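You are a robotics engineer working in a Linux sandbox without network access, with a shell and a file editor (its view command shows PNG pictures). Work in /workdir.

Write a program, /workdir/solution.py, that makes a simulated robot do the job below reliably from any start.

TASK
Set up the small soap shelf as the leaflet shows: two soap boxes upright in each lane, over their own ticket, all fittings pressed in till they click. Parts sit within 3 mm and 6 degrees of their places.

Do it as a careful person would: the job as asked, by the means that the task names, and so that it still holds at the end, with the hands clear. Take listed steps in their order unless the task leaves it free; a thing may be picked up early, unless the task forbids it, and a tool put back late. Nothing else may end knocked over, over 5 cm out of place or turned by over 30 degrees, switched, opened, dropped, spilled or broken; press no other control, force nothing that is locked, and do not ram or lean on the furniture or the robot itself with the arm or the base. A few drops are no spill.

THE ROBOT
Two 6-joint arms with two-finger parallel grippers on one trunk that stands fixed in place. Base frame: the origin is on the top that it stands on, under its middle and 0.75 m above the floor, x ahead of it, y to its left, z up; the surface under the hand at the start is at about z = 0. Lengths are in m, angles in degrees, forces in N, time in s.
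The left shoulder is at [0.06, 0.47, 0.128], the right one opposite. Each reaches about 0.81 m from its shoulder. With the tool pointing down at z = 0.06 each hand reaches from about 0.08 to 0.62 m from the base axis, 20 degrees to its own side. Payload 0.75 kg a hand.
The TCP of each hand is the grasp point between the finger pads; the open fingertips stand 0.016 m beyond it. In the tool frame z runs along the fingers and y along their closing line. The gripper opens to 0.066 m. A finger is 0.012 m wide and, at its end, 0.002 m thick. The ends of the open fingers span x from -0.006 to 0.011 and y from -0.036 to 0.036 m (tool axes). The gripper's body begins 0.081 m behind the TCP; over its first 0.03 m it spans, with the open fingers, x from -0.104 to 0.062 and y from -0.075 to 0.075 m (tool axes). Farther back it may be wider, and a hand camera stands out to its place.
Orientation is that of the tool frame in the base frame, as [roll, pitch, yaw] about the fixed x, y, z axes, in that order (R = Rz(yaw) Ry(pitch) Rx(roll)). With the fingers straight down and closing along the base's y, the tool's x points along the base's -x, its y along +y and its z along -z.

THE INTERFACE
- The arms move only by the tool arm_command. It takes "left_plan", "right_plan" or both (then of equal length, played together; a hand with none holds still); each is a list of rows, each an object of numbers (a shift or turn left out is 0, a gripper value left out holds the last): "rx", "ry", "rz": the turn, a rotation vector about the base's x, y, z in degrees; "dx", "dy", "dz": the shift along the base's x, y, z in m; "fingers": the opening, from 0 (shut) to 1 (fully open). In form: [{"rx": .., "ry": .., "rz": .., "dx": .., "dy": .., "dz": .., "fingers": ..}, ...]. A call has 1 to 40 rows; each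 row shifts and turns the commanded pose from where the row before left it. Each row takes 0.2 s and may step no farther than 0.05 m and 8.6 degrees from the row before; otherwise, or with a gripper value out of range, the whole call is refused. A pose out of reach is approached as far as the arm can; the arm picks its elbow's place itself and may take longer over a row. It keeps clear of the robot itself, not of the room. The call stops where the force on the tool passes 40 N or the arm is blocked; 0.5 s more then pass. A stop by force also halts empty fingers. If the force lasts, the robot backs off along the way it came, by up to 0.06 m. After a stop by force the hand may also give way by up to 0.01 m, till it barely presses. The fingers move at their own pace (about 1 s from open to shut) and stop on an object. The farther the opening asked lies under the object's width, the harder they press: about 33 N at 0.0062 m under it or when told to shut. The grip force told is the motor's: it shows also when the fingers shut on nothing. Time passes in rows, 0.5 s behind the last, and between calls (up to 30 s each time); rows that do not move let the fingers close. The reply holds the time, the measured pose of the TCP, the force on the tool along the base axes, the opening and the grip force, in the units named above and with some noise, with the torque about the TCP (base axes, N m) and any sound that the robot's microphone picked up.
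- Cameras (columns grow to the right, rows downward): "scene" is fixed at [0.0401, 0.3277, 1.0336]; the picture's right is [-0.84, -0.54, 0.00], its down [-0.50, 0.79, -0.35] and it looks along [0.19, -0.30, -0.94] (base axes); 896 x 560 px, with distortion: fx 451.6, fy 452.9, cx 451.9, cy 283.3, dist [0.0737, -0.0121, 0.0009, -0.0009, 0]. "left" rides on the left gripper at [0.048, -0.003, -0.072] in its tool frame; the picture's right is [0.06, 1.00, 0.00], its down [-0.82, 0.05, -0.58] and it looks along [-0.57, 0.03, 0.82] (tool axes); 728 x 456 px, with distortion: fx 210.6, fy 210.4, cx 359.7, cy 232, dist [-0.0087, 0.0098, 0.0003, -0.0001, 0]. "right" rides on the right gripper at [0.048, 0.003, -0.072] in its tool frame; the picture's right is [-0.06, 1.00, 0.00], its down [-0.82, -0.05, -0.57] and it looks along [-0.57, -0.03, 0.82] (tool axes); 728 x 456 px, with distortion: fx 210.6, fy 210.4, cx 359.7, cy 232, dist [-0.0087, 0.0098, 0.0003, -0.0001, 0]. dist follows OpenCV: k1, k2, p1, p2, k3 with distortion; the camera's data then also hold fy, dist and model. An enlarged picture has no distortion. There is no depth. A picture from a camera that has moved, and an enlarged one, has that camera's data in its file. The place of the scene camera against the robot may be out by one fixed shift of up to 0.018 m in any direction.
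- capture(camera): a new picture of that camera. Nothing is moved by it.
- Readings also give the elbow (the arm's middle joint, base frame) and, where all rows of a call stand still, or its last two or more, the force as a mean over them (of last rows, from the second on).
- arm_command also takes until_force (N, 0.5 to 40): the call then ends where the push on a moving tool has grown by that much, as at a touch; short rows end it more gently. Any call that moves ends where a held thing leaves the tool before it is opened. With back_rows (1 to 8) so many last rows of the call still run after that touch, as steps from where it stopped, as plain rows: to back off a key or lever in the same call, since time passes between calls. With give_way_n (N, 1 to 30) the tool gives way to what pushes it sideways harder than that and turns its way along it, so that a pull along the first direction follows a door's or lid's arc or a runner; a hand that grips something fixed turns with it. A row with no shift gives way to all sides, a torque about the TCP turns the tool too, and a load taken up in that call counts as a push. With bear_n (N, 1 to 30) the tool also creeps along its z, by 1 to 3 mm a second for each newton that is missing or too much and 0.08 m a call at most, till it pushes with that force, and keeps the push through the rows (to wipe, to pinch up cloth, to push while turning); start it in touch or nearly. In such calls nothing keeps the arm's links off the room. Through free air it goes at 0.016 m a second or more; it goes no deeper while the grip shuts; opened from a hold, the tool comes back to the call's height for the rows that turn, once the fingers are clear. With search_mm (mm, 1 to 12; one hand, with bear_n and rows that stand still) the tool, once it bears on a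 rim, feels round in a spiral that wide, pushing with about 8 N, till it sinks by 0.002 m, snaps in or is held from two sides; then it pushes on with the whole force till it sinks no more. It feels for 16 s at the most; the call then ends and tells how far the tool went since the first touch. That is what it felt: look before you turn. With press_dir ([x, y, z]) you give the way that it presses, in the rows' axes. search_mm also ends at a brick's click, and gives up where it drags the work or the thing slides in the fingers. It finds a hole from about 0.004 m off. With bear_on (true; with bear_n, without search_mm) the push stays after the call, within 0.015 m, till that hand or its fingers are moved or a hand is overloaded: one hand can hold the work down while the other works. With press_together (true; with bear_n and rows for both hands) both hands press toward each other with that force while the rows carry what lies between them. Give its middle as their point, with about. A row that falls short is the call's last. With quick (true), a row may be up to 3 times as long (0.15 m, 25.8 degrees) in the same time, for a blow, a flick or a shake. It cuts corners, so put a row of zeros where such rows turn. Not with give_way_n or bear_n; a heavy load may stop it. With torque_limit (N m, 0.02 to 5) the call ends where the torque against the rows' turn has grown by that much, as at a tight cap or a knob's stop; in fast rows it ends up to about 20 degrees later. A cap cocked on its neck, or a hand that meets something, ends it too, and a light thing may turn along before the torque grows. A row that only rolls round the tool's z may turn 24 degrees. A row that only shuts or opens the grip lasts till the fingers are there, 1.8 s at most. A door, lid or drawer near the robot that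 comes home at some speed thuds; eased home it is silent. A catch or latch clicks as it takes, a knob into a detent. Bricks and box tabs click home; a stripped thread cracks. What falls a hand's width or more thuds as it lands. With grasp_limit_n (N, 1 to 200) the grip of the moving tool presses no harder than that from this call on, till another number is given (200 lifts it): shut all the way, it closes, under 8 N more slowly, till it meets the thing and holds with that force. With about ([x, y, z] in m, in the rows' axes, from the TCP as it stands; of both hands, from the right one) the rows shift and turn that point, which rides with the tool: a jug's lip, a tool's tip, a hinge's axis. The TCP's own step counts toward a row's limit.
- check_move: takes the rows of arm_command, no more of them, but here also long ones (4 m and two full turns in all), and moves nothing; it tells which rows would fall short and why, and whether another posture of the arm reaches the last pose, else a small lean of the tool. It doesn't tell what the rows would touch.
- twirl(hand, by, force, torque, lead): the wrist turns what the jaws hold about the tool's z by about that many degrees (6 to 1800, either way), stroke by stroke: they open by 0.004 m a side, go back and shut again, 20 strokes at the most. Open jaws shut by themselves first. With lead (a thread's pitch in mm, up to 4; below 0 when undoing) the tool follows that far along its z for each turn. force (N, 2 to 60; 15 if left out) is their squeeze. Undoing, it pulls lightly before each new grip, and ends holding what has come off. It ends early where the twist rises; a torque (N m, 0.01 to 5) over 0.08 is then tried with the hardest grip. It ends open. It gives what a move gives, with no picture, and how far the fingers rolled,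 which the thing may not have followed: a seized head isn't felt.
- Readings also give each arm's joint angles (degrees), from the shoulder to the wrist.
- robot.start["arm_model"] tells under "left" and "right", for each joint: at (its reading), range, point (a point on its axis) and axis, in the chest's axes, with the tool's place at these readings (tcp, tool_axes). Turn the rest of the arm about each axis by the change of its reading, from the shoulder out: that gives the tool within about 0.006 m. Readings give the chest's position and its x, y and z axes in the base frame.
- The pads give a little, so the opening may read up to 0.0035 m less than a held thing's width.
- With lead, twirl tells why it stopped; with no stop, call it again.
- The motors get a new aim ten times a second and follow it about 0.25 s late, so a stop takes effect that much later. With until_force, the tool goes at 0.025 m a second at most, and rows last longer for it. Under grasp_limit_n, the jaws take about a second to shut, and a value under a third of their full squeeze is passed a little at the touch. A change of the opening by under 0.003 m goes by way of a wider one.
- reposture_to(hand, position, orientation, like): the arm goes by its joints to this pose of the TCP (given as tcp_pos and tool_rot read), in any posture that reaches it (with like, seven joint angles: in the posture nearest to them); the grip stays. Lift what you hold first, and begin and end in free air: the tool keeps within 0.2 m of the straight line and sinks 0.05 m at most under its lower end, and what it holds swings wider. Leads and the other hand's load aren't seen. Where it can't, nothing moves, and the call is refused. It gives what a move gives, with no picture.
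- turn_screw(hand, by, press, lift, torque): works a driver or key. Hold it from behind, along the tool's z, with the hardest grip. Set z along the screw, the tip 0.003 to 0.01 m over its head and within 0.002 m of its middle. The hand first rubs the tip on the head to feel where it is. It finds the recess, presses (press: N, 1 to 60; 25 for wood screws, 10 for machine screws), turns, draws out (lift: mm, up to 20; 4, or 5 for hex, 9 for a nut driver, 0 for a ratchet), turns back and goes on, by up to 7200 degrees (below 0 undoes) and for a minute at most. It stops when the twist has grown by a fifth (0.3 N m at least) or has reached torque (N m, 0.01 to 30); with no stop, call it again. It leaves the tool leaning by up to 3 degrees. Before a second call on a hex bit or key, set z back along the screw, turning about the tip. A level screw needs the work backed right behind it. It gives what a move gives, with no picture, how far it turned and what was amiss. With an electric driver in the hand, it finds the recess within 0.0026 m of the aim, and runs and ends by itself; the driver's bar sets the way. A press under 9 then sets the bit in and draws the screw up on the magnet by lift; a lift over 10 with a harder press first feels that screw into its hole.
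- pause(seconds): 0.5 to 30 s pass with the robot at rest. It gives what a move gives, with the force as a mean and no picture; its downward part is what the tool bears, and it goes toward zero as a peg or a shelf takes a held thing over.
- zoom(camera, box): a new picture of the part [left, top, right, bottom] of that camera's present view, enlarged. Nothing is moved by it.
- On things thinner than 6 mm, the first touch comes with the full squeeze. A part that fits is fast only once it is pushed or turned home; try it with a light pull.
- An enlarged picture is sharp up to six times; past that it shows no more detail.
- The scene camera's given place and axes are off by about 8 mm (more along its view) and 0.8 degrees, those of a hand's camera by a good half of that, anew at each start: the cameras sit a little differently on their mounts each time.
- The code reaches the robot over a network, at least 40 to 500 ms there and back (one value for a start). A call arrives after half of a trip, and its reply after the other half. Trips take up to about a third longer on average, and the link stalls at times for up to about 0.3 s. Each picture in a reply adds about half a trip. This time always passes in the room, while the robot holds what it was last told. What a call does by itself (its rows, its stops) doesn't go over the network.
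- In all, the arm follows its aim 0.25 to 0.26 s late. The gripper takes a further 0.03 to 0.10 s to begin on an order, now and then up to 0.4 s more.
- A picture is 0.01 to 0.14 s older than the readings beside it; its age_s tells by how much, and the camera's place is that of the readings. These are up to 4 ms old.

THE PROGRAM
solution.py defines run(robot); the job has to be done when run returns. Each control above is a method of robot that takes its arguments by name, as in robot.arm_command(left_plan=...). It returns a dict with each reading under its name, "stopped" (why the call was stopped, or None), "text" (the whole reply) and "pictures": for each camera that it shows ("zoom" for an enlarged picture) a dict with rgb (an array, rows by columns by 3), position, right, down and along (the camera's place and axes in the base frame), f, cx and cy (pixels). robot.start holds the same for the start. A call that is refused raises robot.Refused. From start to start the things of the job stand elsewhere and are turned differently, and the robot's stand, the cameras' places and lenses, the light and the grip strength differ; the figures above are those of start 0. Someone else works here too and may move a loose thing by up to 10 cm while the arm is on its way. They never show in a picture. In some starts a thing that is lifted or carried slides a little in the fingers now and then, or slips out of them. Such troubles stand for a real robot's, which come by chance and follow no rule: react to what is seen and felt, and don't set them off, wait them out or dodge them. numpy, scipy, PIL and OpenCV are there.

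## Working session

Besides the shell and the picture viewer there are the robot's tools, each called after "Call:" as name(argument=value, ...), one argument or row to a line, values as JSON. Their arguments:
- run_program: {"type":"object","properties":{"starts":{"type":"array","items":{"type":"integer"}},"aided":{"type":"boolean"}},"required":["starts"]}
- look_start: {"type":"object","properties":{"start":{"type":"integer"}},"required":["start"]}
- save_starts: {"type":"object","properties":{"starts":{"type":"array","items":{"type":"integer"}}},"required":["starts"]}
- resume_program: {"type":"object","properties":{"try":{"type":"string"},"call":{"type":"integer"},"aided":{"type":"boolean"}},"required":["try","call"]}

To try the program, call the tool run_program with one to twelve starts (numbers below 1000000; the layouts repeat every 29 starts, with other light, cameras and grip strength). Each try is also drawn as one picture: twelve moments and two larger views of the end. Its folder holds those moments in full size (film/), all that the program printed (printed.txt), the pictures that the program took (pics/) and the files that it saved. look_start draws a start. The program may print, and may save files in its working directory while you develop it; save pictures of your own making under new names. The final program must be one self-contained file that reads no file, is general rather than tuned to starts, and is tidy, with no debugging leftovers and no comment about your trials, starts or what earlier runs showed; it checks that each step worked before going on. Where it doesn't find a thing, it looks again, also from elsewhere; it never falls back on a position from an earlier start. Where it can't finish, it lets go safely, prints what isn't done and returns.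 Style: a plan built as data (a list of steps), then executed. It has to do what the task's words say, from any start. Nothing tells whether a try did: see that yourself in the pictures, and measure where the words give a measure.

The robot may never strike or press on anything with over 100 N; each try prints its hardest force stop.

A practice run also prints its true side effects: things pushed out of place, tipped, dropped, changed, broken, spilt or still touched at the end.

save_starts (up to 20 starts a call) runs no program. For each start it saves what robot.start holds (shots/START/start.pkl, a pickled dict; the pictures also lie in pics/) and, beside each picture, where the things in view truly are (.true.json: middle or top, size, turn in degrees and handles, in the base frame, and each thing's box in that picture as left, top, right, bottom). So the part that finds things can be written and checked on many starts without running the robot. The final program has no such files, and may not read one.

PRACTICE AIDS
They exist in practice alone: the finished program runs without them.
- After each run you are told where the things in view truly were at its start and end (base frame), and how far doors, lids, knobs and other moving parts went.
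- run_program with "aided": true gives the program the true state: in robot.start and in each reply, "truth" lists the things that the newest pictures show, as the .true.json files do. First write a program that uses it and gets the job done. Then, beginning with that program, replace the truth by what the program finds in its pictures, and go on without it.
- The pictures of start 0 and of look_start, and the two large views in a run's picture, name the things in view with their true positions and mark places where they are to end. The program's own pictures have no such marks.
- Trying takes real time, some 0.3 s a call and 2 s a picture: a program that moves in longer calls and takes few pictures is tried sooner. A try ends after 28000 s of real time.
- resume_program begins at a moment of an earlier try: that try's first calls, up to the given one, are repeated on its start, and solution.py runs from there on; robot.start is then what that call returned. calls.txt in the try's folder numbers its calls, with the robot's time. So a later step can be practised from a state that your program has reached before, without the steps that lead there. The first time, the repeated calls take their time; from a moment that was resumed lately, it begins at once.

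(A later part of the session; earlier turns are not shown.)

```bash
cd /workdir; ls; wc -l src/*; diff -r /tmp/src_050 src
```

```text
dev
final.py
pics
runs
shots
solution.py
src
start0
     7 src/0_head.txt
   227 src/a_geometry.py
   188 src/b_parts.py
   284 src/c_vision.py
   246 src/d_arm.py
    72 src/e_base.py
   202 src/f_find.py
   137 src/g_world.py
   387 src/h_plan.py
   507 src/i_job.py
  2257 total
diff -r /tmp/src_050/b_parts.py src/b_parts.py
77c77,78
<     [Grip(1, (x, 0, 11), 3, 22, abs(x) / 15) for x in (0, -12, 12)], True)
---
>     [*(Grip(1, (x, 0, 11), 3, 22, abs(x) / 15) for x in (0, -12, 12)),
>      *(Grip(1, (x, 0, 17), 3, 16, 6) for x in (-24, 24))], True)
149c150
<     Step(FLAG, (134, -65, SEAT), (21, 21), FROM_ABOVE, 10),
---
>     Step(FLAG, (134.5, -64.7, SEAT), (21, 21), FROM_ABOVE, 10),
diff -r /tmp/src_050/d_arm.py src/d_arm.py
34c34,36
<     return Shape([finger(opening, side, grow) for side in (-1, 1)], spacing=4 * MM)
---
>     """Both fingers, and the slit between them if that is too narrow to see through."""
>     pair = [finger(opening, side, grow) for side in (-1, 1)]
>     return Shape(pair if opening > 8 else [Solid(np.vstack([solid.corners for solid in pair]) / MM)])
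39c41
<     return Shape(fingers(opening).solids + BODY, spacing=5 * MM)
---
>     return Shape([finger(opening, side) for side in (-1, 1)] + BODY, spacing=5 * MM)
diff -r /tmp/src_050/i_job.py src/i_job.py
204c204
<         load.seen = fit.support > 0.4 or load.thing.kind is FLAG        # whose disc hides much of it
---
>         load.seen = fit.support > 0.4
```

```bash
cd /workdir; cat src/i_job.py
```

```text
# ---------------------------------------------------------------- the work

# Postures from which each hand looks over its half of the table: waist, radius, tilt and roll.
SWEEP = [(75, 0.38, 5, 0), (42, 0.42, 15, 0), (20, 0.41, 18, 0), (0, 0.40, 20, 0), (14, 0.45, 0, -90),
         (5, 0.38, 5, -90), (8, 0.28, 0, -90), (15, 0.36, 10, 0), (45, 0.31, 0, 0), (88, 0.31, 0, 0),
         (90, 0.32, 0, 165), (55, 0.33, 0, 165), (15, 0.35, 0, 165)]


@dataclass
class Load:
    arm: Arm
    thing: Thing
    grip: Grip
    pose: np.ndarray        # of the part in the tool's frame
    stop_over: list         # the place on the table that it is bound for, if any, with what that is worth
    chances: int = 4        # how often it may still be offered to its place before it is gripped anew
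    seen: bool = False      # whether the last picture bore its pose out


def centred(held, grip):
    """A part's pose in the hand, moved to where the shut fingers keep it."""
    return shifted(held, (0, -apply(held, np.array(grip.tips) * MM)[1], 0))


class Job:
    def __init__(self, robot):
        self.arms = [Arm(robot, side) for side in ("left", "right")]
        for arm in self.arms:
            arm.gains = white_balance(robot.start["pictures"][arm.side]["rgb"])
        self.world = World()
        self.busy = self.arms[0]    # the arm that worked last
        self.focus = None           # where to look after some trouble
        self.attempt = []           # the tool's pose that is being tried, if any
        self.load = None
        self.retreat = None         # in a tight place: the pose to go back to, and how wide to open
        self.done = []

    # getting about

    def travel(self, arm, tool, opening=None):
        """Rise, cross over and come down to a pose; the other arm makes room first."""
        for other in self.arms:
            if other is not arm:
                self.park(other)
        self.cross(arm, tool, opening)

    def cross(self, arm, tool, opening=None):
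        load = self.load if self.load and self.load.arm is arm else None
        hand = (round(max(arm.opening, opening or 0)), *((load.thing, load.pose) if load else ()))
        up, down = (climb(self.world, arm, end, *hand) for end in (arm.tool, tool))
        if not (up and down):
            raise NoWay(f"no room for the {arm.side} arm above its work")
        arm.go(up[1:] + route(self.world, arm, up[-1], down[-1], *hand) + down[-2::-1], opening)

    def park(self, arm):
        if np.abs(arm.read - PARKED).max() > 8 * DEG:
            self.cross(arm, arm.forward(PARKED + arm.offsets))

    # looking

    def sweep(self):
        views = []
        for arm in self.arms:
            self.park(arm)
        for arm in self.arms:
            for waist, radius, tilt, roll in SWEEP:
                facing = rot_z(arm.sign * waist * DEG)
                arm.go([arm.posture(pose(arm.shoulder * (1, 1, 0) + facing @ (radius, 0, 0.23),
                                         facing @ rot_y(-tilt * DEG) @ pointing_down(arm.sign * roll * DEG)))],
                       FULL_OPENING)
                views.append(arm.look())
            arm.go([PARKED])
        return views

    def survey(self):
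        """Find the base, calibrate both arms by it, then measure all that stands on the table."""
        world, sightings = self.world, []
        for arm in self.arms:
            arm.go([PARKED])
        views = self.sweep()
        world.base = search_base(views)

        def sight(view):
            view.arm.locate(view)
            if (np.linalg.norm(view.pose[:3, 3] - world.base[:3, 3]) < 0.42
                    and len(outline_in(view, base_traces(SLOTS), world.base, ())[0]) > 300):
                known = sum(seen[0].arm is view.arm for seen in sightings)
                fit = locate_base(view, world.base, (36 if known < 4 else 20) * MM)
                if fit.support > 0.7:
                    sightings.append(sighting(view, fit))
                    world.base = calibrate(self.arms, world.base, sightings)

        for view in sorted(views, key=lambda view: np.linalg.norm(view.pose[:3, 3] - world.base[:3, 3])):
            sight(view)
        for arm in self.arms:
            arm.looked = [view.read + arm.offsets for view, *_ in sightings if view.arm is arm]
            for view in self.look_at(arm, world.base[:3, 3], 6):
                views.append(view)
                sight(view)
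            if sum(view.arm is arm for view, *_ in sightings) < 4:
                raise Trouble(f"the {arm.side} hand does not see the base well enough")
        for view in views:
            view.arm.locate(view)
        world.measure_room(views)
        world.things = list(find_things(views, world.fixed, []))
        world.measure_clutter(views)
        self.search(views)
        self.focus = world.base[:3, 3]

    def take_in(self, views):
        """Forget the loose things that these pictures show to be gone, and add the new ones."""
        world = self.world

        def borne_out(thing, unseen):
            others = [other for other in world.things if other is not thing]
            return agreement(nearest_views(views, thing.middle), thing, others, unseen)

        world.things = [thing for thing in world.things if thing.fitted or borne_out(thing, 1.0) > 0.6]
        world.carve(views)
        for new in find_changes(views, world.fixed, world.things):
            alike = [thing for thing in world.things if thing.kind is new.kind]
            world.add(new)
            if len(alike) >= new.kind.count:
                world.things.remove(min((thing for thing in alike + [new] if not thing.fitted),
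                                        key=lambda thing: borne_out(thing, 0.7)))
        DEV.world(self, views)

    def look_at(self, arm, point, count):
        """Take pictures of a point from some sides that the hand has not seen it from."""
        for q in vantages(self.world, arm, point * (1, 1, 0), count, arm.looked[-12:]):
            arm.looked.append(q)
            try:
                self.travel(arm, arm.forward(q), FULL_OPENING)
            except NoWay:
                continue
            yield arm.look()

    def look_around(self, point):
        """Take in what stands round a point, and look farther while a part is missing."""
        views = []
        for arms, count in (([self.busy], 4), (self.arms, 5), ([], 0)):
            for arm in arms:
                views += self.look_at(arm, point, count)
            if not arms:
                views += self.sweep()
            self.take_in(views)
            self.search(views)
            if not wanting(self.world.things):
                return

    def search(self, views):
        """Look closely at the places where the colour of a missing part shows in some pictures."""
        world, visited = self.world, []
        for _ in range(3):
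            patches = [patch for kind in wanting(world.things) for view in views
                       for patch in blobs(view, kind.colour, world.fixed, world.things)]
            spots = (view.ground(centre, 0.02) for _, view, _, centre in sorted(patches, key=lambda p: -p[0]))
            spot = next((at for at in spots if all(np.linalg.norm(at - other) > 0.06 for other in visited)), None)
            if spot is None:
                return
            visited.append(spot)
            views += self.look_at(min(self.arms, key=lambda arm: np.linalg.norm(arm.shoulder - spot)), spot, 4)
            self.take_in(views)

    def refit(self, view, thing):
        """Fit a thing that rests on something, near where it is thought to be."""
        traces, hiders = thing.kind.traces, self.world.near(thing.middle, thing)
        rise, tilt = (0.6, 0.7) if thing.upright else (2, 3)
        coarse, fine, fits = (21, 12, 3), (6, 3, 1.5), []
        tries = [(0, [fine]), (0, [coarse, fine])]
        for turn, searches in tries + [(np.pi, [coarse, fine])] * (thing.upright and not thing.kind.two_faced):
            guess = thing.pose @ flat(0, 0, turn)
            for reach, swing, step in searches:
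                guess = slide_to_edges([view], traces, guess, hiders, reach * MM, swing * DEG, step * MM)
            prior = spread(np.array((8, 8, rise)) * MM, np.array((tilt, tilt, 8)) * DEG, guess[:3, :3])
            fits.append(fit_edges([view], traces, guess, prior, hiders))
        return max(fits, key=lambda fit: fit.support * (fit.count > 20))

    def measure_load(self, view):
        """See how the part sits between the fingers: as it was gripped, unless it clearly has slid."""
        load = self.load
        hiders = self.world.near(view.tool[:3, 3], load.thing, 0.3)
        down = unit(view.tool[2, :3] * (-1, 0, -1)) * MM

        def fit_from(far, turn, slide, swing, reaches=(3, 2, 1.2, 0.8)):
            held = pose(TIPS + down * far, rot_y(turn * DEG)) @ pose(-TIPS) @ load.pose
            prior = spread(np.array((slide, 0.7, slide)) * MM, np.array((1.5, swing, 1.5)) * DEG, held[:3, :3],
                           apply(inverse(held), TIPS))
            return fit_edges([view], load.thing.kind.traces, view.tool @ held, prior, hiders, reaches)

        def merit(fit):
            at_tips = pose(apply(inverse(load.pose), TIPS))
            shift, turn = apart(view.tool @ load.pose @ at_tips, fit.pose @ at_tips)
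            return fit.count * (1.7 - 0.7 / max(fit.support, 0.01) - shift / (70 * MM) - turn / (200 * DEG))

        broad = load.grip.width > 10        # only then does a slight slide downwards show from above
        fit = fit_from(0 if load.seen else 2, 0, 2.5, 2) if broad else fit_from(0, 0, 0.9, 2)
        if fit.support < 0.8:
            guesses = [(2, 0), (9, 0), (-5, 0)] + [(3, sign * turn) for turn in (12, 25, 40, 60, 88) for sign in (1, -1)]
            slid = max((fit_from(far, turn, 4, 8, (4, 3, 2, 1.2, 0.8)) for far, turn in guesses), key=merit)
            if merit(slid) > merit(fit) + 0.14 * slid.count and slid.support > np.clip(fit.support + 0.3, 0.82, 0.92):
                fit = slid
        DEV.held(view, load, fit)
        load.seen = fit.support > 0.4
        if load.seen:
            load.pose = inverse(view.tool) @ fit.pose
        load.thing.pose = view.tool @ load.pose

    def measure_base(self, view):
        """The base's pose as this picture has it, by the empty slots and the fittings."""
        base = self.world.base
        empty = [step.place[:2] + step.slot for step in PLAN if step.slot and step not in self.done]
        near = self.world.near(base[:3, 3], reach=0.25)
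        traces = [outline_in(view, base_traces(empty), base, near)]
        for thing in near:
            if thing.fitted and thing.kind not in BOXES.values():
                point, out, colours = outline_in(view, thing.kind.traces, thing.pose,
                                                 [other for other in near if other is not thing])
                on_base = inverse(base) @ thing.pose
                traces.append((apply(on_base, point), out @ on_base[:3, :3].T, colours))
        prior = spread(0.8 * MM, 0.3 * DEG, about=apply(inverse(base), view.pose[:3, 3]))
        fit = fit_edges([view], lambda eye: traces, base, prior, reaches=(2, 1.2, 0.8))
        DEV.base(view, self, traces, fit)
        return fit.pose if fit.support > 0.45 and fit.count > 30 else base

    # handling

    def follow(self, arm, tool, within, under=0.0):
        """Move carefully to a pose near things, or a little under it, and make sure that nothing was in the way."""
        for _ in range(4):
            arm.go(arm.line(tool), pace=0.015)
            DEV.moved(arm, tool)
            miss = apply(arm.tool, TIPS) - apply(tool, TIPS)
            if np.linalg.norm(miss[:2]) < within and abs(miss[2] + under / 2) < within + 0.8 * MM + under / 2:
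                return
            if miss[2] > 3.5 * MM and arm.force[2] > 7:
                raise Trouble("the hand has met something on its way down")
        if np.linalg.norm(miss) > 5 * MM:
            raise Trouble("something is in the way of the hand")

    def pick(self, move):
        arm, thing, grip = move.arm, move.thing, move.hold.grip
        self.busy, self.focus, self.attempt = arm, thing.middle, move.take[-1:]
        self.travel(arm, move.take[0], FULL_OPENING)
        view = arm.look()
        fit = self.refit(view, thing)
        DEV.seen(view, self, thing, fit)
        shift, turn = apart(thing.pose, fit.pose)
        change, thing.pose = fit.pose @ inverse(thing.pose), fit.pose
        if fit.support < 0.55 or shift > 12 * MM or turn > 12 * DEG:
            if fit.support < 0.7:
                self.world.things.remove(thing)
            raise Trouble(f"the {thing.kind.name} is not where it was")
        hover, tool = change @ move.take[0], change @ move.take[-1]
        arm.go(arm.line(hover), move.opening, pace=0.02)
        self.retreat, up = (hover, move.opening), unit((move.take[1] - move.take[2])[:3, 3])
        for height, within in ((24, 3), (9, 2.5), (0, 1.8)):
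            self.follow(arm, shifted(tool, up * height * MM), within * MM)
        arm.set_fingers(0)
        DEV.gripped(arm, grip)
        if not grip.least < arm.opening < grip.width + 1.5 + (move.opening - grip.opening) * 0.6:
            raise Trouble(f"the fingers did not close on the {thing.kind.name}")
        held = centred(inverse(arm.tool) @ tool @ inverse(move.hold.tool), grip)
        self.load = Load(arm, thing, grip, held, [] if move.step else [(move.way[-1], -2)])
        if arm.opening > grip.width + 1:
            self.load.chances = 0
            raise Trouble(f"the {thing.kind.name} sits askew between the fingers")
        self.back_off(arm)
        self.attempt = []

    def back_off(self, arm):
        """Leave a tight place the way that the hand came in."""
        if self.retreat:
            (tool, _), self.retreat = self.retreat, None
            first = shifted(arm.tool, (tool[:3, 3] - arm.tool[:3, 3]) * (0, 0, 0.45))
            arm.go(arm.line(first, tool), pace=0.012)

    def put(self, way, step):
        """Set the load down along a way: on the shelf, or without a step on the table."""
        load = self.load
        arm, thing = load.arm, load.thing
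        load.chances -= 1
        self.travel(arm, way[0] @ inverse(load.pose))
        view, planned = arm.look(), load.pose
        self.measure_load(view)
        if step and not load.seen:
            load.chances = 0
            raise Trouble(f"the {thing.kind.name} cannot be made out between the fingers")
        shift, turn = apart(planned @ pose(thing.kind.shape.middle), load.pose @ pose(thing.kind.shape.middle))
        if shift > 5 * MM or turn > 5 * DEG:
            load.chances *= turn < 12 * DEG
            raise Trouble(f"the {thing.kind.name} has slid in the fingers")
        change = self.measure_base(view) @ inverse(self.world.base) if step else np.eye(4)
        tools = [change @ stop @ inverse(load.pose) for stop in way]
        opening = step.opening(load.grip) if step else load.grip.opening
        self.retreat, self.attempt = (tools[0], opening), tools[-1:]
        arm.clicks = []
        try:
            for tool in tools[1:-1]:
                self.follow(arm, tool, (1.3 if step else 3) * MM, 1.4 * MM)
            if step and step.slot:
                self.press(arm, tools[-1])
            elif step:
                self.stand(arm, tools, step)
            else:
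                self.lower(arm, tools[-1], 12 * MM)
        except Trouble:
            if not (step and step.slot and arm.clicked):    # a fitting that has clicked is home all the same
                raise
        arm.release(opening)
        DEV.moved(arm, tools[-1], 'released')
        self.load, self.retreat, thing.pose, self.focus = None, None, way[-1], way[-1][:3, 3]
        hold = Hold(load.grip, inverse(load.pose))
        up = thing.pose[:3, 2] if step else np.array([0, 0, 1.0])
        entry = within_reach(arm, shifted(thing.pose, up * rise(thing.kind, thing.pose, hold)), hold.tool)
        arm.go(arm.line(shifted(arm.tool, (way[1] - way[-1])[:3, 3]), entry @ hold.tool), pace=0.012)
        if step:
            thing.pose = self.world.base @ step.seat
            if step.pull:
                self.draw_up(arm, tools[-1][:3, :3], [change @ thing.pose @ stop for stop in step.pull])
            self.confirm(arm, thing, step)
        self.attempt = []
        if max(rest[2, :3] @ thing.pose[2, :3] for rest in thing.kind.shape.rests) < math.cos(5 * DEG):
            self.world.things.remove(thing)
            raise Trouble(f"the {thing.kind.name} had to be set down on an edge")

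    def draw_up(self, arm, axes, stops):
        """Pull a box with the lower finger of the open hand, while the other passes over it."""
        arm.set_fingers(FULL_OPENING)
        self.retreat = (arm.tool, FULL_OPENING)
        tip = TIPS - (0, np.sign(axes[2, 1]) * FULL_OPENING / 2 * MM, 0)
        try:
            for stop in stops:
                self.follow(arm, pose(stop[:3, 3] - axes @ tip, axes), 1.3 * MM)
        except Trouble as trouble:
            print(f"While drawing a box up: {trouble}.")
            arm.relax()
        self.back_off(arm)

    def stand(self, arm, tools, step):
        """Lower a box on to the deck, and again if it lands beside its place."""
        for within in (0.8, 1.0, 1.2, 1.5, np.inf):
            self.lower(arm, tools[-1], 5 * MM)
            across, along = (apply(arm.tool, TIPS) - apply(tools[-1], TIPS)) @ self.world.base[:3, :2] / MM
            if math.hypot(across, along * (0.4 if step.pull else 1)) < within:
                return
            DEV.log("    again")
            for tool in tools[-3:-1]:
                self.follow(arm, tool, 1.3 * MM, 1.4 * MM)

    def lower(self, arm, tool, within):
        """Bring a part down until it stands."""
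        arm.go(arm.line(raised(tool, -MM)), pace=0.008, touching=True)
        DEV.moved(arm, tool)
        for force in (1.5, 3, 4.5):
            height, pressed = arm.tool[2, 3], arm.force[2] > 10
            if not pressed:
                arm.push(tool, force)
            DEV.moved(arm, tool)
            if pressed or height - MM < arm.tool[2, 3] < tool[2, 3] + 2.5 * MM:
                break
        if apart(arm.tool, tool)[0] > within:
            raise Trouble(f"the {self.load.thing.kind.name} does not come down as it should")
        arm.relax(1.0)
        DEV.moved(arm, tool)

    def press(self, arm, tool):
        """Push a fitting home until it clicks."""
        load, name = self.load, self.load.thing.kind.name
        enough = 17 if load.thing.kind in TICKETS.values() else 9       # a ticket is a tight fit
        sideways = min(55 / load.grip.tips[2], 3)                       # more would turn it in the fingers
        wiggles, force = [0.7 * sideways, sideways], 2
        arm.go(arm.line(tool), pace=0.008, touching=True)
        DEV.moved(arm, tool)
        for _ in range(10):
            miss = apply(arm.tool, TIPS) - apply(tool, TIPS)
            aside, high = np.linalg.norm(miss[:2]) / MM, miss[2] / MM
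            if arm.clicked or arm.force[2] > 25:
                break
            if aside > 5 or high < -7:
                raise Trouble(f"the {name} gives way instead of going in")
            if wiggles and 2.5 < high < 8.5 and arm.force[2] > enough:
                arm.wiggle(wiggles.pop(0))
                DEV.log("    wiggle")
            elif high > 5 and (arm.force[2] > enough + 5 or aside > 3):
                break
            else:
                arm.push(tool, force)
                force += 4
            DEV.moved(arm, tool)
        if not arm.clicked:
            if high > DECK - SEAT + 1:      # higher than the rim can hold it: it hangs lower than it seemed
                load.pose = centred(shifted(load.pose, -arm.tool[2, :3] * (high - DECK + SEAT + 1) * MM), load.grip)
            raise Trouble(f"the {name} has met the rim of its slot" if high > 5 else f"the {name} does not click")
        arm.relax(2.5)
        DEV.moved(arm, tool)

    def confirm(self, arm, thing, step):
        """A fitting must not have popped out again; a box must be seen to stand in its place."""
        if step.slot and not arm.clicked:
            raise Trouble(f"the {thing.kind.name} has popped out again")
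        if not step.slot:
            arm.set_fingers(FULL_OPENING)
            view, others = arm.look(), self.world.near(thing.middle, thing)
            seen = max(agreement([view], Thing(thing.kind, thing.pose @ flat(0, back * MM)), others)
                       for back in (0, 4, 8))
            DEV.check(view, self, thing, seen)
            if seen < 0.55:
                raise Trouble(f"the {thing.kind.name} does not stand in its place")
        thing.fitted = True
        self.done.append(step)

    def get_clear(self):
        """Stop pushing, notice a lost load, and leave any tight place."""
        arm = self.busy
        arm.relax()
        if self.load and arm.opening < self.load.grip.least:
            self.world.things.remove(self.load.thing)
            self.load, self.focus = None, apply(arm.tool, TIPS)
        if not self.load:
            arm.set_fingers(self.retreat[1] if self.retreat else FULL_OPENING)
        self.back_off(arm)

    def recover(self):
        self.get_clear()
        if not self.load:
            self.look_around(self.focus)

    def choose(self, step):
        """The next move; it comes closer to things than usual only if there is no other."""
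        for self.world.caution in (1.0, 0.7, 0.4):
            move = step is PLAN[0] and early_move(self.world, self.arms)
            if move := move or next_move(self.world, self.arms, step):
                return move
        raise Trouble(f"no {step.kind.name} can be brought to its place")

    def advance(self, step):
        """Make one move towards a step."""
        load = self.load
        if load:
            goes_on = load.thing.kind is step.kind and not load.stop_over and load.chances > 0
            self.put(*ways_on(self.world, load, step if goes_on else None))
        else:
            self.focus = min((thing.middle for thing in self.world.loose if thing.kind is step.kind),
                             key=lambda middle: np.linalg.norm(middle - self.focus), default=self.focus)
            move = self.choose(step)
            DEV.move(self, step, move)
            self.pick(move)
            self.put(move.way, move.step)

    def carry_out(self, step):
        troubles, shaken = 0, False
        for _ in range(20):
            try:
                if shaken:
                    self.recover()
                shaken = False
                self.advance(step)
            except Trouble as trouble:
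                print(f"At {step}: {trouble}.")
                DEV.trouble(self, trouble)
                self.world.mishaps += self.attempt
                self.attempt, troubles, shaken = [], troubles + 1, True
            if step in self.done:
                return
            if troubles > 9:
                break
        raise Trouble(f"{step} could not be placed")

    def inspect(self):
        """Look the shelf over; a step whose part is not seen in its place is not done."""
        views = list(self.look_at(self.busy, self.world.base[:3, 3], 3))
        for step in PLAN:
            *others, part = sorted(self.world.things, key=lambda thing: -np.linalg.norm(
                (self.world.base @ step.seat - thing.pose)[:3, 3]))
            DEV.log('  inspect', step, round(agreement(views, part, others, 1.0), 2))
            if agreement(views, part, others, 1.0) < (0.2 if step.slot else 0.35):
                self.done.remove(step)

    def let_go(self):
        """Set down what is still held, and bring both hands clear."""
        for _ in range(3):
            try:
                self.get_clear()
                if self.load:
                    self.put(*ways_on(self.world, self.load, None))
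                for arm in self.arms:
                    self.park(arm)
                return
            except (Trouble, self.busy.robot.Refused) as trouble:
                print(f"While letting go: {trouble}.")


def run(robot):
    job = Job(robot)
    try:
        job.survey()
        for step in PLAN:
            job.carry_out(step)
        job.inspect()
    except (Trouble, robot.Refused) as trouble:
        print(f"Giving up: {trouble}.")
    job.let_go()
    for step in PLAN:
        if step not in job.done:
            print(f"Not done: {step}.")
    print(f"{len(job.done)} of {len(PLAN)} parts are in place.")
```

```bash
cd /workdir; cat src/b_parts.py src/d_arm.py
```

```text
# ---------------------------------------------------------------- the kit (mm)
# Each part has its origin under its middle and its front toward -y; so has the base.

@dataclass(frozen=True)
class Grip:
    axis: int               # of the part, along which the fingers close
    tips: tuple             # where the middle between the fingertips goes
    width: float            # of the part there
    opening: float          # of the fingers on the way in
    cost: float = 0.0
    along: tuple = (0, 0, -1)       # how the fingers point, give or take a tilt

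    @property
    def least(self):
        """The opening under which shut fingers are empty."""
        return self.width - min(4, 0.8 * self.width)


@dataclass(frozen=True, eq=False)
class Kind:
    name: str
    colour: str
    count: int
    shape: Shape
    grips: list
    two_faced: bool         # whether it is the same after half a turn

    def traces(self, eye):
        return [(*self.shape.outline(eye), self.colour)]

    @property
    def height(self):
        return self.shape.corners[:, 2].max() / MM

    def rests(self):
        """The ways in which it can lie that look different."""
        found = []
        for rest in self.shape.rests:
            up = rest[2, :3]
            twins = [up * (-1, -1, 1)] * self.two_faced + [-up] * (len(self.shape.corners) == 8)
            if not any(np.allclose(twin, other[2, :3], atol=0.01) for twin in twins for other in found):
                found.append(rest)
        return found


@dataclass(eq=False)
class Thing:
    kind: Kind
    pose: np.ndarray
    fitted: bool = False    # whether it is in its place on the shelf

    @property
    def body(self):
        return self.kind.shape, self.pose

    @property
    def middle(self):
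        return apply(self.pose, self.kind.shape.middle)

    @property
    def upright(self):
        return bool(self.pose[2, 2] > 0.99)


ROUND = 0.6
LANES = {"lavender": -84, "olive": 0, "orange": 84}
DIVIDER = Kind(
    "divider", "white", 4,
    Shape([block(both(7), both(58), (0, 7), ROUND),
           prism([(-58, 6), (58, 6)] + arc((48, 36), 10, 0, 90, 4) + arc((-48, 36), 10, 90, 180, 4),
                 both(1.5), 0, ROUND)]),
    [Grip(0, (0, y, 18), 3, 22, abs(y) / 2.5) for y in (0, -15, 15, -30, 30)], True)
FENCE = Kind(
    "front fence", "blue", 3,
    Shape([block(both(26), both(7), (0, 7), ROUND), block(both(34), both(1.5), (7, 27), ROUND)]),
    [*(Grip(1, (x, 0, 11), 3, 22, abs(x) / 15) for x in (0, -12, 12)),
     *(Grip(1, (x, 0, 17), 3, 16, 6) for x in (-24, 24))], True)
STOP = Kind(
    "back stop", "red", 3,
    Shape([block(both(22), both(14), (0, 7), ROUND), block(both(22), (-14, -11), (6, 56), ROUND),
           prism([(-12, 6), (14, 6), (14, 40), (-12, 53)], both(2), 0, ROUND)]),
    [Grip(0, (0, 7.5, 29), 4, 20), Grip(0, (0, 9, 37), 4, 20, 0.5), Grip(1, (0, 0, 26), 28, 46, 1.5),
     Grip(1, (-14, -12.5, 40), 3, 22, 1.5), Grip(1, (14, -12.5, 40), 3, 22, 1.5)], False)
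FLAG = Kind(
    "flag", "yellow", 1,
    Shape([block(both(10), both(10), (0, 18), ROUND), block(both(3.9), both(3), (17, 64), ROUND),
           prism(arc((0, 82.5), 21.6, 0, 340, 18), both(1.5), 1)]),
    [Grip(1, (0, 0, 24), 6, 22), Grip(1, (0, 0, 36), 6, 24, 2.5), Grip(1, (0, 0, 50), 6, 24, 4),
     Grip(0, (0, 0, 10), 20, 58, 3)], True)
BOXES = {colour: Kind(
    colour + " box", colour, 2, Shape([block(both(37.8), both(14.8), (0, 51.9), ROUND)]),
    [*(Grip(1, (x, 0, z), 30, 46, abs(x) / 12 + (z - 30) / 20) for x in (0, -12, 12) for z in (30, 38)),
     *(Grip(1, (x, 0, 40), 30, 38, 4 + abs(x) / 14) for x in (0, -28, 28)),
     Grip(1, (0, 0, 22), 30, 46, 0, (0, 0, 1)),
     *(Grip(2, (0, 0, 26), 52, 66, 0, (0, y, 0)) for y in (-1, 1))], True) for colour in LANES}
TICKETS = {colour: Kind(
    colour + " ticket", colour, 1,
    Shape([prism([(-8, 0), (8, 0), (8, 31), (3, 31), (-8, 9)], both(27), 0, ROUND)]),
    [Grip(0, (0, 1, 12), 54, 66), *(Grip(1, (x, 0, 5), 16, 32, 2) for x in (0, -15, 15))], False) for colour in LANES}
KINDS = [*BOXES.values(), DIVIDER, FLAG, STOP, FENCE, *TICKETS.values()]

FLOOR, SEAT, DECK, CHAMFER = 13, 14, 21, 2.5
PLATE = Shape([block(both(152), both(82), (FLOOR, DECK))], spacing=4 * MM)
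BASE = Shape([block(both(156), both(86), (0, FLOOR)), *PLATE.solids], spacing=4 * MM)


# ---------------------------------------------------------------- the plan, as the leaflet shows it

@dataclass(frozen=True, eq=False)
class Step:
    kind: Kind
    place: tuple            # of the part in the base's frame
    slot: tuple             # width and length of the slot that it clicks into, if any
    way: list               # poses that lead it there, in the frame of that place
    release: float = None   # by how much the fingers open, if not as wide as they came
    pull: list = ()         # where a fingertip goes after that, to draw the part up from behind

    @property
    def seat(self):
        return pose(np.array(self.place) * MM)

    def opening(self, grip):
        return grip.width + self.release if self.release else grip.opening

    def __str__(self):
        return f"the {self.kind.name} at {self.place[0]}, {self.place[1]} mm on the base"


def way(*stops):
    return [pose(np.array((0, back, up)) * MM) for back, up in stops]


# There is no room for a finger between two boxes: the rear one goes in leaning back on its heel,
# a little behind its place, and is then drawn forward.
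ON_HEEL = pose((0, 17.5 * MM, 0), rot_x(-12 * DEG)) @ pose((0, -15 * MM, 0))
FROM_ABOVE = way((0, 52), (-0.4, 20), (-0.4, 11), (-0.4, 0))
FROM_BEHIND = way((10, 66), (9, 22), (-0.3, 11), (0, 0))
INTO_LANE = way((4.5, 60), (4.5, 44), (4.5, 30), (4, 15), (-0.3, 8), (-0.3, 0))
LEANING = [ON_HEEL @ stop for stop in way((0, 62), (0, 46), (0, 28), (0, 10), (0, 0))]
FORWARD = way((32, 58), (30, 43), (20, 42.5), (15.3, 42.5), (21, 45))

PLAN = [
    *(Step(DIVIDER, (u, 14, SEAT), (15, 117), FROM_ABOVE) for u in (-126, -42, 42, 126)),
    *(Step(FENCE, (u, -36, SEAT), (53, 15), FROM_ABOVE) for u in LANES.values()),
    *(Step(BOXES[colour], (u, -18, DECK), None, INTO_LANE, 8) for colour, u in LANES.items()),
    *(Step(BOXES[colour], (u, 13.5, DECK), None, LEANING, 4, FORWARD) for colour, u in LANES.items()),
    *(Step(STOP, (u, 44.4, SEAT), (45, 29), FROM_BEHIND, 10) for u in LANES.values()),
    *(Step(TICKETS[colour], (u, -64.7, SEAT), (55, 16.2), FROM_ABOVE) for colour, u in LANES.items()),
    Step(FLAG, (134.5, -64.7, SEAT), (21, 21), FROM_ABOVE, 10),
]
SLOTS = [step.place[:2] + step.slot for step in PLAN if step.slot]


# ---------------------------------------------------------------- how the base looks

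def slot_outline(slot, eye):
    """The border of what an eye sees of a slot's light floor."""
    middle, half, eye = np.array(slot[:2]), np.array(slot[2:]) / 2, eye / MM
    sides = {}
    for axis, sign in itertools.product((0, 1), (-1, 1)):
        edges = [(middle[axis] + sign * (half[axis] + more), z)
                 for more, z in ((0, FLOOR), (0, DECK - CHAMFER), (CHAMFER, DECK))]
        shade = [eye[axis] + (at - eye[axis]) * (eye[2] - FLOOR) / (eye[2] - z) for at, z in edges]
        inner = int(np.argmin(np.array(shade) * sign))
        sides[axis, sign] = (*edges[inner], shade[inner])
    spans = [(sides[axis, -1][2], sides[axis, 1][2]) for axis in (0, 1)]
    if min(high - low for low, high in spans) < 4:
        return np.zeros((0, 3)), np.zeros((0, 3))
    points, outs = [], []
    for (axis, sign), (at, z, _) in sides.items():
        low, high = spans[1 - axis]
        run = np.linspace(low + 2, high - 2, int((high - low) / 3.5) + 1)
        point = np.full((len(run), 3), float(z))
        point[:, axis] = at
        point[:, 1 - axis] = eye[1 - axis] + (run - eye[1 - axis]) * (eye[2] - z) / (eye[2] - FLOOR)
        out = unit(np.cross(np.eye(3)[1 - axis], eye - point))
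        points.append(point * MM)
        outs.append(out * np.sign(out[:, axis:axis + 1] * sign))
    return np.vstack(points), np.vstack(outs)


def base_traces(slots):
    """The outlines of the base's dark plate and of these empty slots."""
    def traces(eye):
        point, out = PLATE.outline(eye)
        return [(point, -out, "bright")] + [(*slot_outline(slot, eye), "bright") for slot in slots]
    return traces
# ---------------------------------------------------------------- an arm

class Trouble(Exception):
    """Something did not go as it should; the step is tried again."""


class NoWay(Trouble):
    """A move cannot be made, and was not begun."""


SHOULDER = np.array([0.06, 0.47, 0.128])
UPPER_ARM, FOREARM, HAND = np.array([0.05955, 0, 0.3]), 0.3, 0.1997
TOOL_AXES = rot_y(np.pi / 2)
LOWEST = np.array([-25, -45, 26, -100, 15, -168]) * DEG
HIGHEST = np.array([140, 66, 165, 100, 120, 168]) * DEG
STIFFNESS = np.array([43, 265, 227, 10, 37, 10])                  # N m per radian
FULL_OPENING, FINGERTIP = 66, 16                                  # mm
TIPS = np.array([3.75, 0, FINGERTIP]) * MM                        # their middle, in the tool's frame
CAMERA = np.array([47.6, 0, -72.3]) * MM
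PARKED = np.array([12, -8, 84, 0, 104, 0]) * DEG
BODY = [block(both(26), both(76), (-116, -81)), block((26, 64), both(12), (-98, -70)),
        block((-104, -26), both(32), (-150, -81)), block(both(38), both(38), (-235, -116))]


def finger(opening, side, grow=0.0):
    sections = ((FINGERTIP + grow, -1.5, 9, 0, 2), (-34, -18.5, 20, 4, 23), (-56, -27, 24, 6, 29),
                (-81, -22, 18, 8, 29))
    return Solid([(x, side * (opening / 2 + y), z) for z, back, front, inner, outer in sections
                  for x in (back - grow, front + grow) for y in (inner - grow, outer + grow)])


@functools.lru_cache(None)
def fingers(opening, grow=0.0):
    """Both fingers, and the slit between them if that is too narrow to see through."""
    pair = [finger(opening, side, grow) for side in (-1, 1)]
    return Shape(pair if opening > 8 else [Solid(np.vstack([solid.corners for solid in pair]) / MM)])


@functools.lru_cache(None)
def gripper(opening):
    return Shape([finger(opening, side) for side in (-1, 1)] + BODY, spacing=5 * MM)


def pointing_down(yaw, tilt=0.0, lean=0.0):
    """Tool axes with the camera facing yaw, and the fingers tilted that way and leant aside."""
    return rot_z(yaw) @ rot_y(-tilt) @ rot_x(lean) @ np.diag([-1.0, 1, -1])


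def dead_band(q):
    """The motor aims at which weight and friction leave an arm at rest: their middle and half range."""
    lever = UPPER_ARM[2] * math.sin(q[1] + 0.2) + FOREARM * math.sin(q[1] + q[2])
    return (q - np.array([0, 3.8 * lever, 0, 0, 0, 0]) * DEG,
            np.array([0.15, 0.23 + 1.8 * lever, 0.42, 0.1, 0.18, 0.13]) * DEG)


class Arm:
    """Joint angles here are true ones: the readings plus the offsets that calibration finds."""

    def __init__(self, robot, side):
        self.robot, self.side = robot, side
        self.sign = 1 if side == "right" else -1
        self.shoulder = SHOULDER * [1, -self.sign, 1]
        self.usual_mount = flat(0, 0, 0.06 * self.sign) @ pose(CAMERA, rot_z(np.pi / 2) @ rot_x(-35.1 * DEG))
        self.mount, self.offsets = self.usual_mount, np.zeros(6)
        self.mounts_told = []       # how far from the usual one each picture has it, by the noisy readings
        self.gains = np.ones(3)
        self.clicks = []            # what it has heard: "snap" as a fitting takes, "pop" as one lets go
        self.looked = []            # the postures in which it has taken a look round
        self.note(robot.start)
        self.aim = dead_band(self.read)[0]

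    # kinematics

    def elbow(self, q):
        """The elbow's axis, and the corner where the upper arm bends towards it."""
        turn = rot_z(self.sign * q[0]) @ rot_y(q[1])
        return self.shoulder + turn @ UPPER_ARM, self.shoulder + turn[:, 2] * UPPER_ARM[2]

    def forward(self, q):
        turn = rot_z(self.sign * q[0]) @ rot_y(q[1])
        elbow = self.shoulder + turn @ UPPER_ARM
        turn = turn @ rot_y(q[2] - np.pi / 2)
        wrist = elbow + turn[:, 0] * FOREARM
        turn = turn @ rot_x(self.sign * q[3]) @ rot_y(q[4]) @ rot_x(self.sign * q[5])
        return pose(wrist + turn[:, 0] * HAND, turn @ TOOL_AXES)

    def backward(self, tool):
        axes = tool[:3, :3] @ TOOL_AXES.T
        x, y, z = tool[:3, 3] - axes[:, 0] * HAND - self.shoulder
        upper, bend = math.hypot(*UPPER_ARM[::2]), math.atan2(*UPPER_ARM[::2])
        far = min(max(math.sqrt(x * x + y * y + z * z), 0.02), upper + FOREARM - 1e-9)
        shoulder = (math.atan2(math.hypot(x, y), z) - bend
                    - math.acos((upper ** 2 + far ** 2 - FOREARM ** 2) / (2 * upper * far)))
        elbow = bend + math.acos((far ** 2 - upper ** 2 - FOREARM ** 2) / (2 * upper * FOREARM))
        waist = math.atan2(y, x)
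        m = (rot_z(waist) @ rot_y(shoulder + elbow - np.pi / 2)).T @ axes
        return np.array([self.sign * waist, shoulder, elbow, self.sign * math.atan2(m[1, 0], -m[2, 0]),
                         math.acos(min(m[0, 0], 1)), self.sign * math.atan2(m[0, 1], m[0, 2])])

    def spare(self, q):
        """How far a posture is from the nearest joint limit; below zero beyond it."""
        read = q - self.offsets
        return min((read - LOWEST).min(), (HIGHEST - read).min())

    def posture(self, tool):
        q = self.backward(tool)
        if self.spare(q) < -5 * DEG:
            raise Trouble(f"out of the {self.side} arm's reach")
        return q

    def jacobian(self, q):
        here = self.forward(q)
        moved = [self.forward(q + step) for step in np.eye(6) * 1e-5]
        return np.array([np.r_[m[:3, 3] - here[:3, 3], turn_between(here, m)] for m in moved]).T / 1e-5

    def sparing(self, q, shoulder):
        """A posture with the shoulder left at an angle, if a slight tilt of the fingers makes up for it."""
        axis = rot_z(self.sign * q[0])[:, 1]
        rates = np.linalg.solve(self.jacobian(q), np.r_[np.cross(self.forward(q)[:3, 2] * 0.02, axis), axis])
        return q + rates * (shoulder - q[1]) / rates[1] if abs(shoulder - q[1]) < abs(rates[1]) * DEG else q

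    # readings

    def note(self, reply):
        self.reply = reply
        turn = Rotation.from_euler("xyz", reply[self.side + "_tool_rot"], degrees=True)
        self.read = self.backward(pose(reply[self.side + "_tcp_pos"], turn.as_matrix()))
        self.force = np.array(reply[self.side + "_force"])
        self.opening = reply[self.side + "_gripper_width"] / MM
        self.clicks += re.findall("snap|pop", reply.get("text", "").partition("heard:")[2])

    @property
    def clicked(self):
        return self.clicks[-1:] == ["snap"]

    @property
    def joints(self):
        return self.read + self.offsets

    @property
    def tool(self):
        return self.forward(self.joints)

    def look(self):
        view = View(self.robot.capture(camera=self.side)["pictures"][self.side], self.gains)
        self.mounts_told.append(to_twist(inverse(self.forward(self.read) @ self.usual_mount) @ view.pose))
        told = self.usual_mount @ from_twist(np.median(self.mounts_told, 0))
        view.read = self.read = self.backward(view.pose @ inverse(told))
        view.arm, view.opening = self, self.opening
        self.locate(view)
        return view

    def locate(self, view):
        """Give a picture its true pose, and blind it where the fingers are."""
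        view.tool = self.forward(view.read + self.offsets)
        view.pose = view.tool @ self.mount
        grow = 5.0 if self.mount is self.usual_mount else 1.5
        view.blind = view.empty | (view.paint([(fingers(round(view.opening), grow), view.tool)]) > 0)

    # moves

    def rows(self, aims, pace):
        rows, last = [], self.forward(self.aim)
        for begin, end in zip([self.aim] + aims, aims):
            for count in itertools.count(max(1, int(np.abs(end - begin).max() / (12 * DEG)))):
                poses = [last] + [self.forward(begin + (end - begin) * (k + 1) / count)
                                  for k in range(count)]
                steps = np.array([np.r_[b[:3, 3] - a[:3, 3], turn_between(a, b) / DEG]
                                  for a, b in zip(poses, poses[1:])])
                if (np.linalg.norm(steps[:, :3], axis=1).max() <= pace
                        and np.linalg.norm(steps[:, 3:], axis=1).max() <= 8.4):
                    break
            rows += [dict(zip(("dx", "dy", "dz", "rx", "ry", "rz"), map(float, s))) for s in steps]
            last = poses[-1]
        return rows

    def command(self, rows):
        for first in range(0, len(rows), 40):
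            self.note(self.robot.arm_command(**{self.side + "_plan": rows[first:first + 40]}))
            if self.reply["stopped"]:
                self.aim = self.read
                raise Trouble(self.reply["stopped"].partition(";")[0])

    def go(self, path, opening=None, pace=0.04, touching=False):
        """Move through some postures, aiming each joint as far beyond them as its friction needs."""
        at, aims = self.read, []
        middle, half = dead_band(at)
        slack = np.clip((self.aim - middle) / half, -1, 1)
        for q in path:
            shoulder = at[1] + self.offsets[1]
            if (q[1] - shoulder) * slack[1] < 0 and not touching:
                q = self.sparing(q, shoulder)
            step = q - self.offsets - at
            moves = np.abs(step) > 0.08 * DEG
            at, slack = at + step * moves, np.where(moves, np.sign(step), slack)
            middle, half = dead_band(at)
            aims.append(middle + half * slack)
        if len(aims) == 1:      # one short row would make the arm overshoot
            aims.insert(0, (self.aim + aims[0]) / 2)
        rows = self.rows(aims, pace) + [{"dz": 0.0}] * (3 if pace > 0.03 else 1)
        if opening is not None:
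            rows[0]["fingers"] = opening / FULL_OPENING
        self.command(rows)
        self.aim = aims[-1] if touching else aims[-1] + 0.6 * (self.read - at)

    def leaning(self, force):
        """The change of aim that adds a force on what the hand touches."""
        return np.dot(force, self.jacobian(self.joints)[:3]) / STIFFNESS

    def push(self, tool, force):
        """Aim for a pose with all friction taken up, and so far beyond as to press straight down."""
        middle, half = dead_band(self.posture(tool) - self.offsets)
        lean = self.leaning((0, 0, -force))
        aim = middle + half * np.sign(lean.round(4)) + lean
        self.command(self.rows([aim], 0.004))
        self.aim = aim

    def wiggle(self, force):
        """Lean to all sides in turn, which works a part down a chamfer that it is stuck on."""
        aims = [self.aim + self.leaning((x, y, 0)) for x, y in arc((0, 0), force, 0, 315, 8)]
        self.command(self.rows(aims + [self.aim], 0.015))

    def relax(self, force=0.0):
        """Stop pushing, but for a little force straight down, without moving."""
        middle, half = dead_band(self.read)
        aim = np.clip(self.aim, middle - half, middle + half) + self.leaning((0, 0, -force))
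        self.command(self.rows([aim], 0.01))
        self.aim = aim

    def release(self, opening):
        """Open the fingers just as the last of the push fades."""
        aim = dead_band(self.read)[0]
        self.command(self.rows([aim], 0.04) + [{"fingers": opening / FULL_OPENING}])
        self.aim = aim

    def line(self, *goals, start=None):
        """The postures along straight lines through some tool poses."""
        path, last = [], self.tool if start is None else start
        for goal in goals:
            count = int(apart(last, goal)[0] / 0.02) + 1
            path += [self.posture(between(last, goal, (k + 1) / count)) for k in range(count)]
            last = goal
        return path

    def set_fingers(self, opening):
        self.command([{"fingers": opening / FULL_OPENING}])
```

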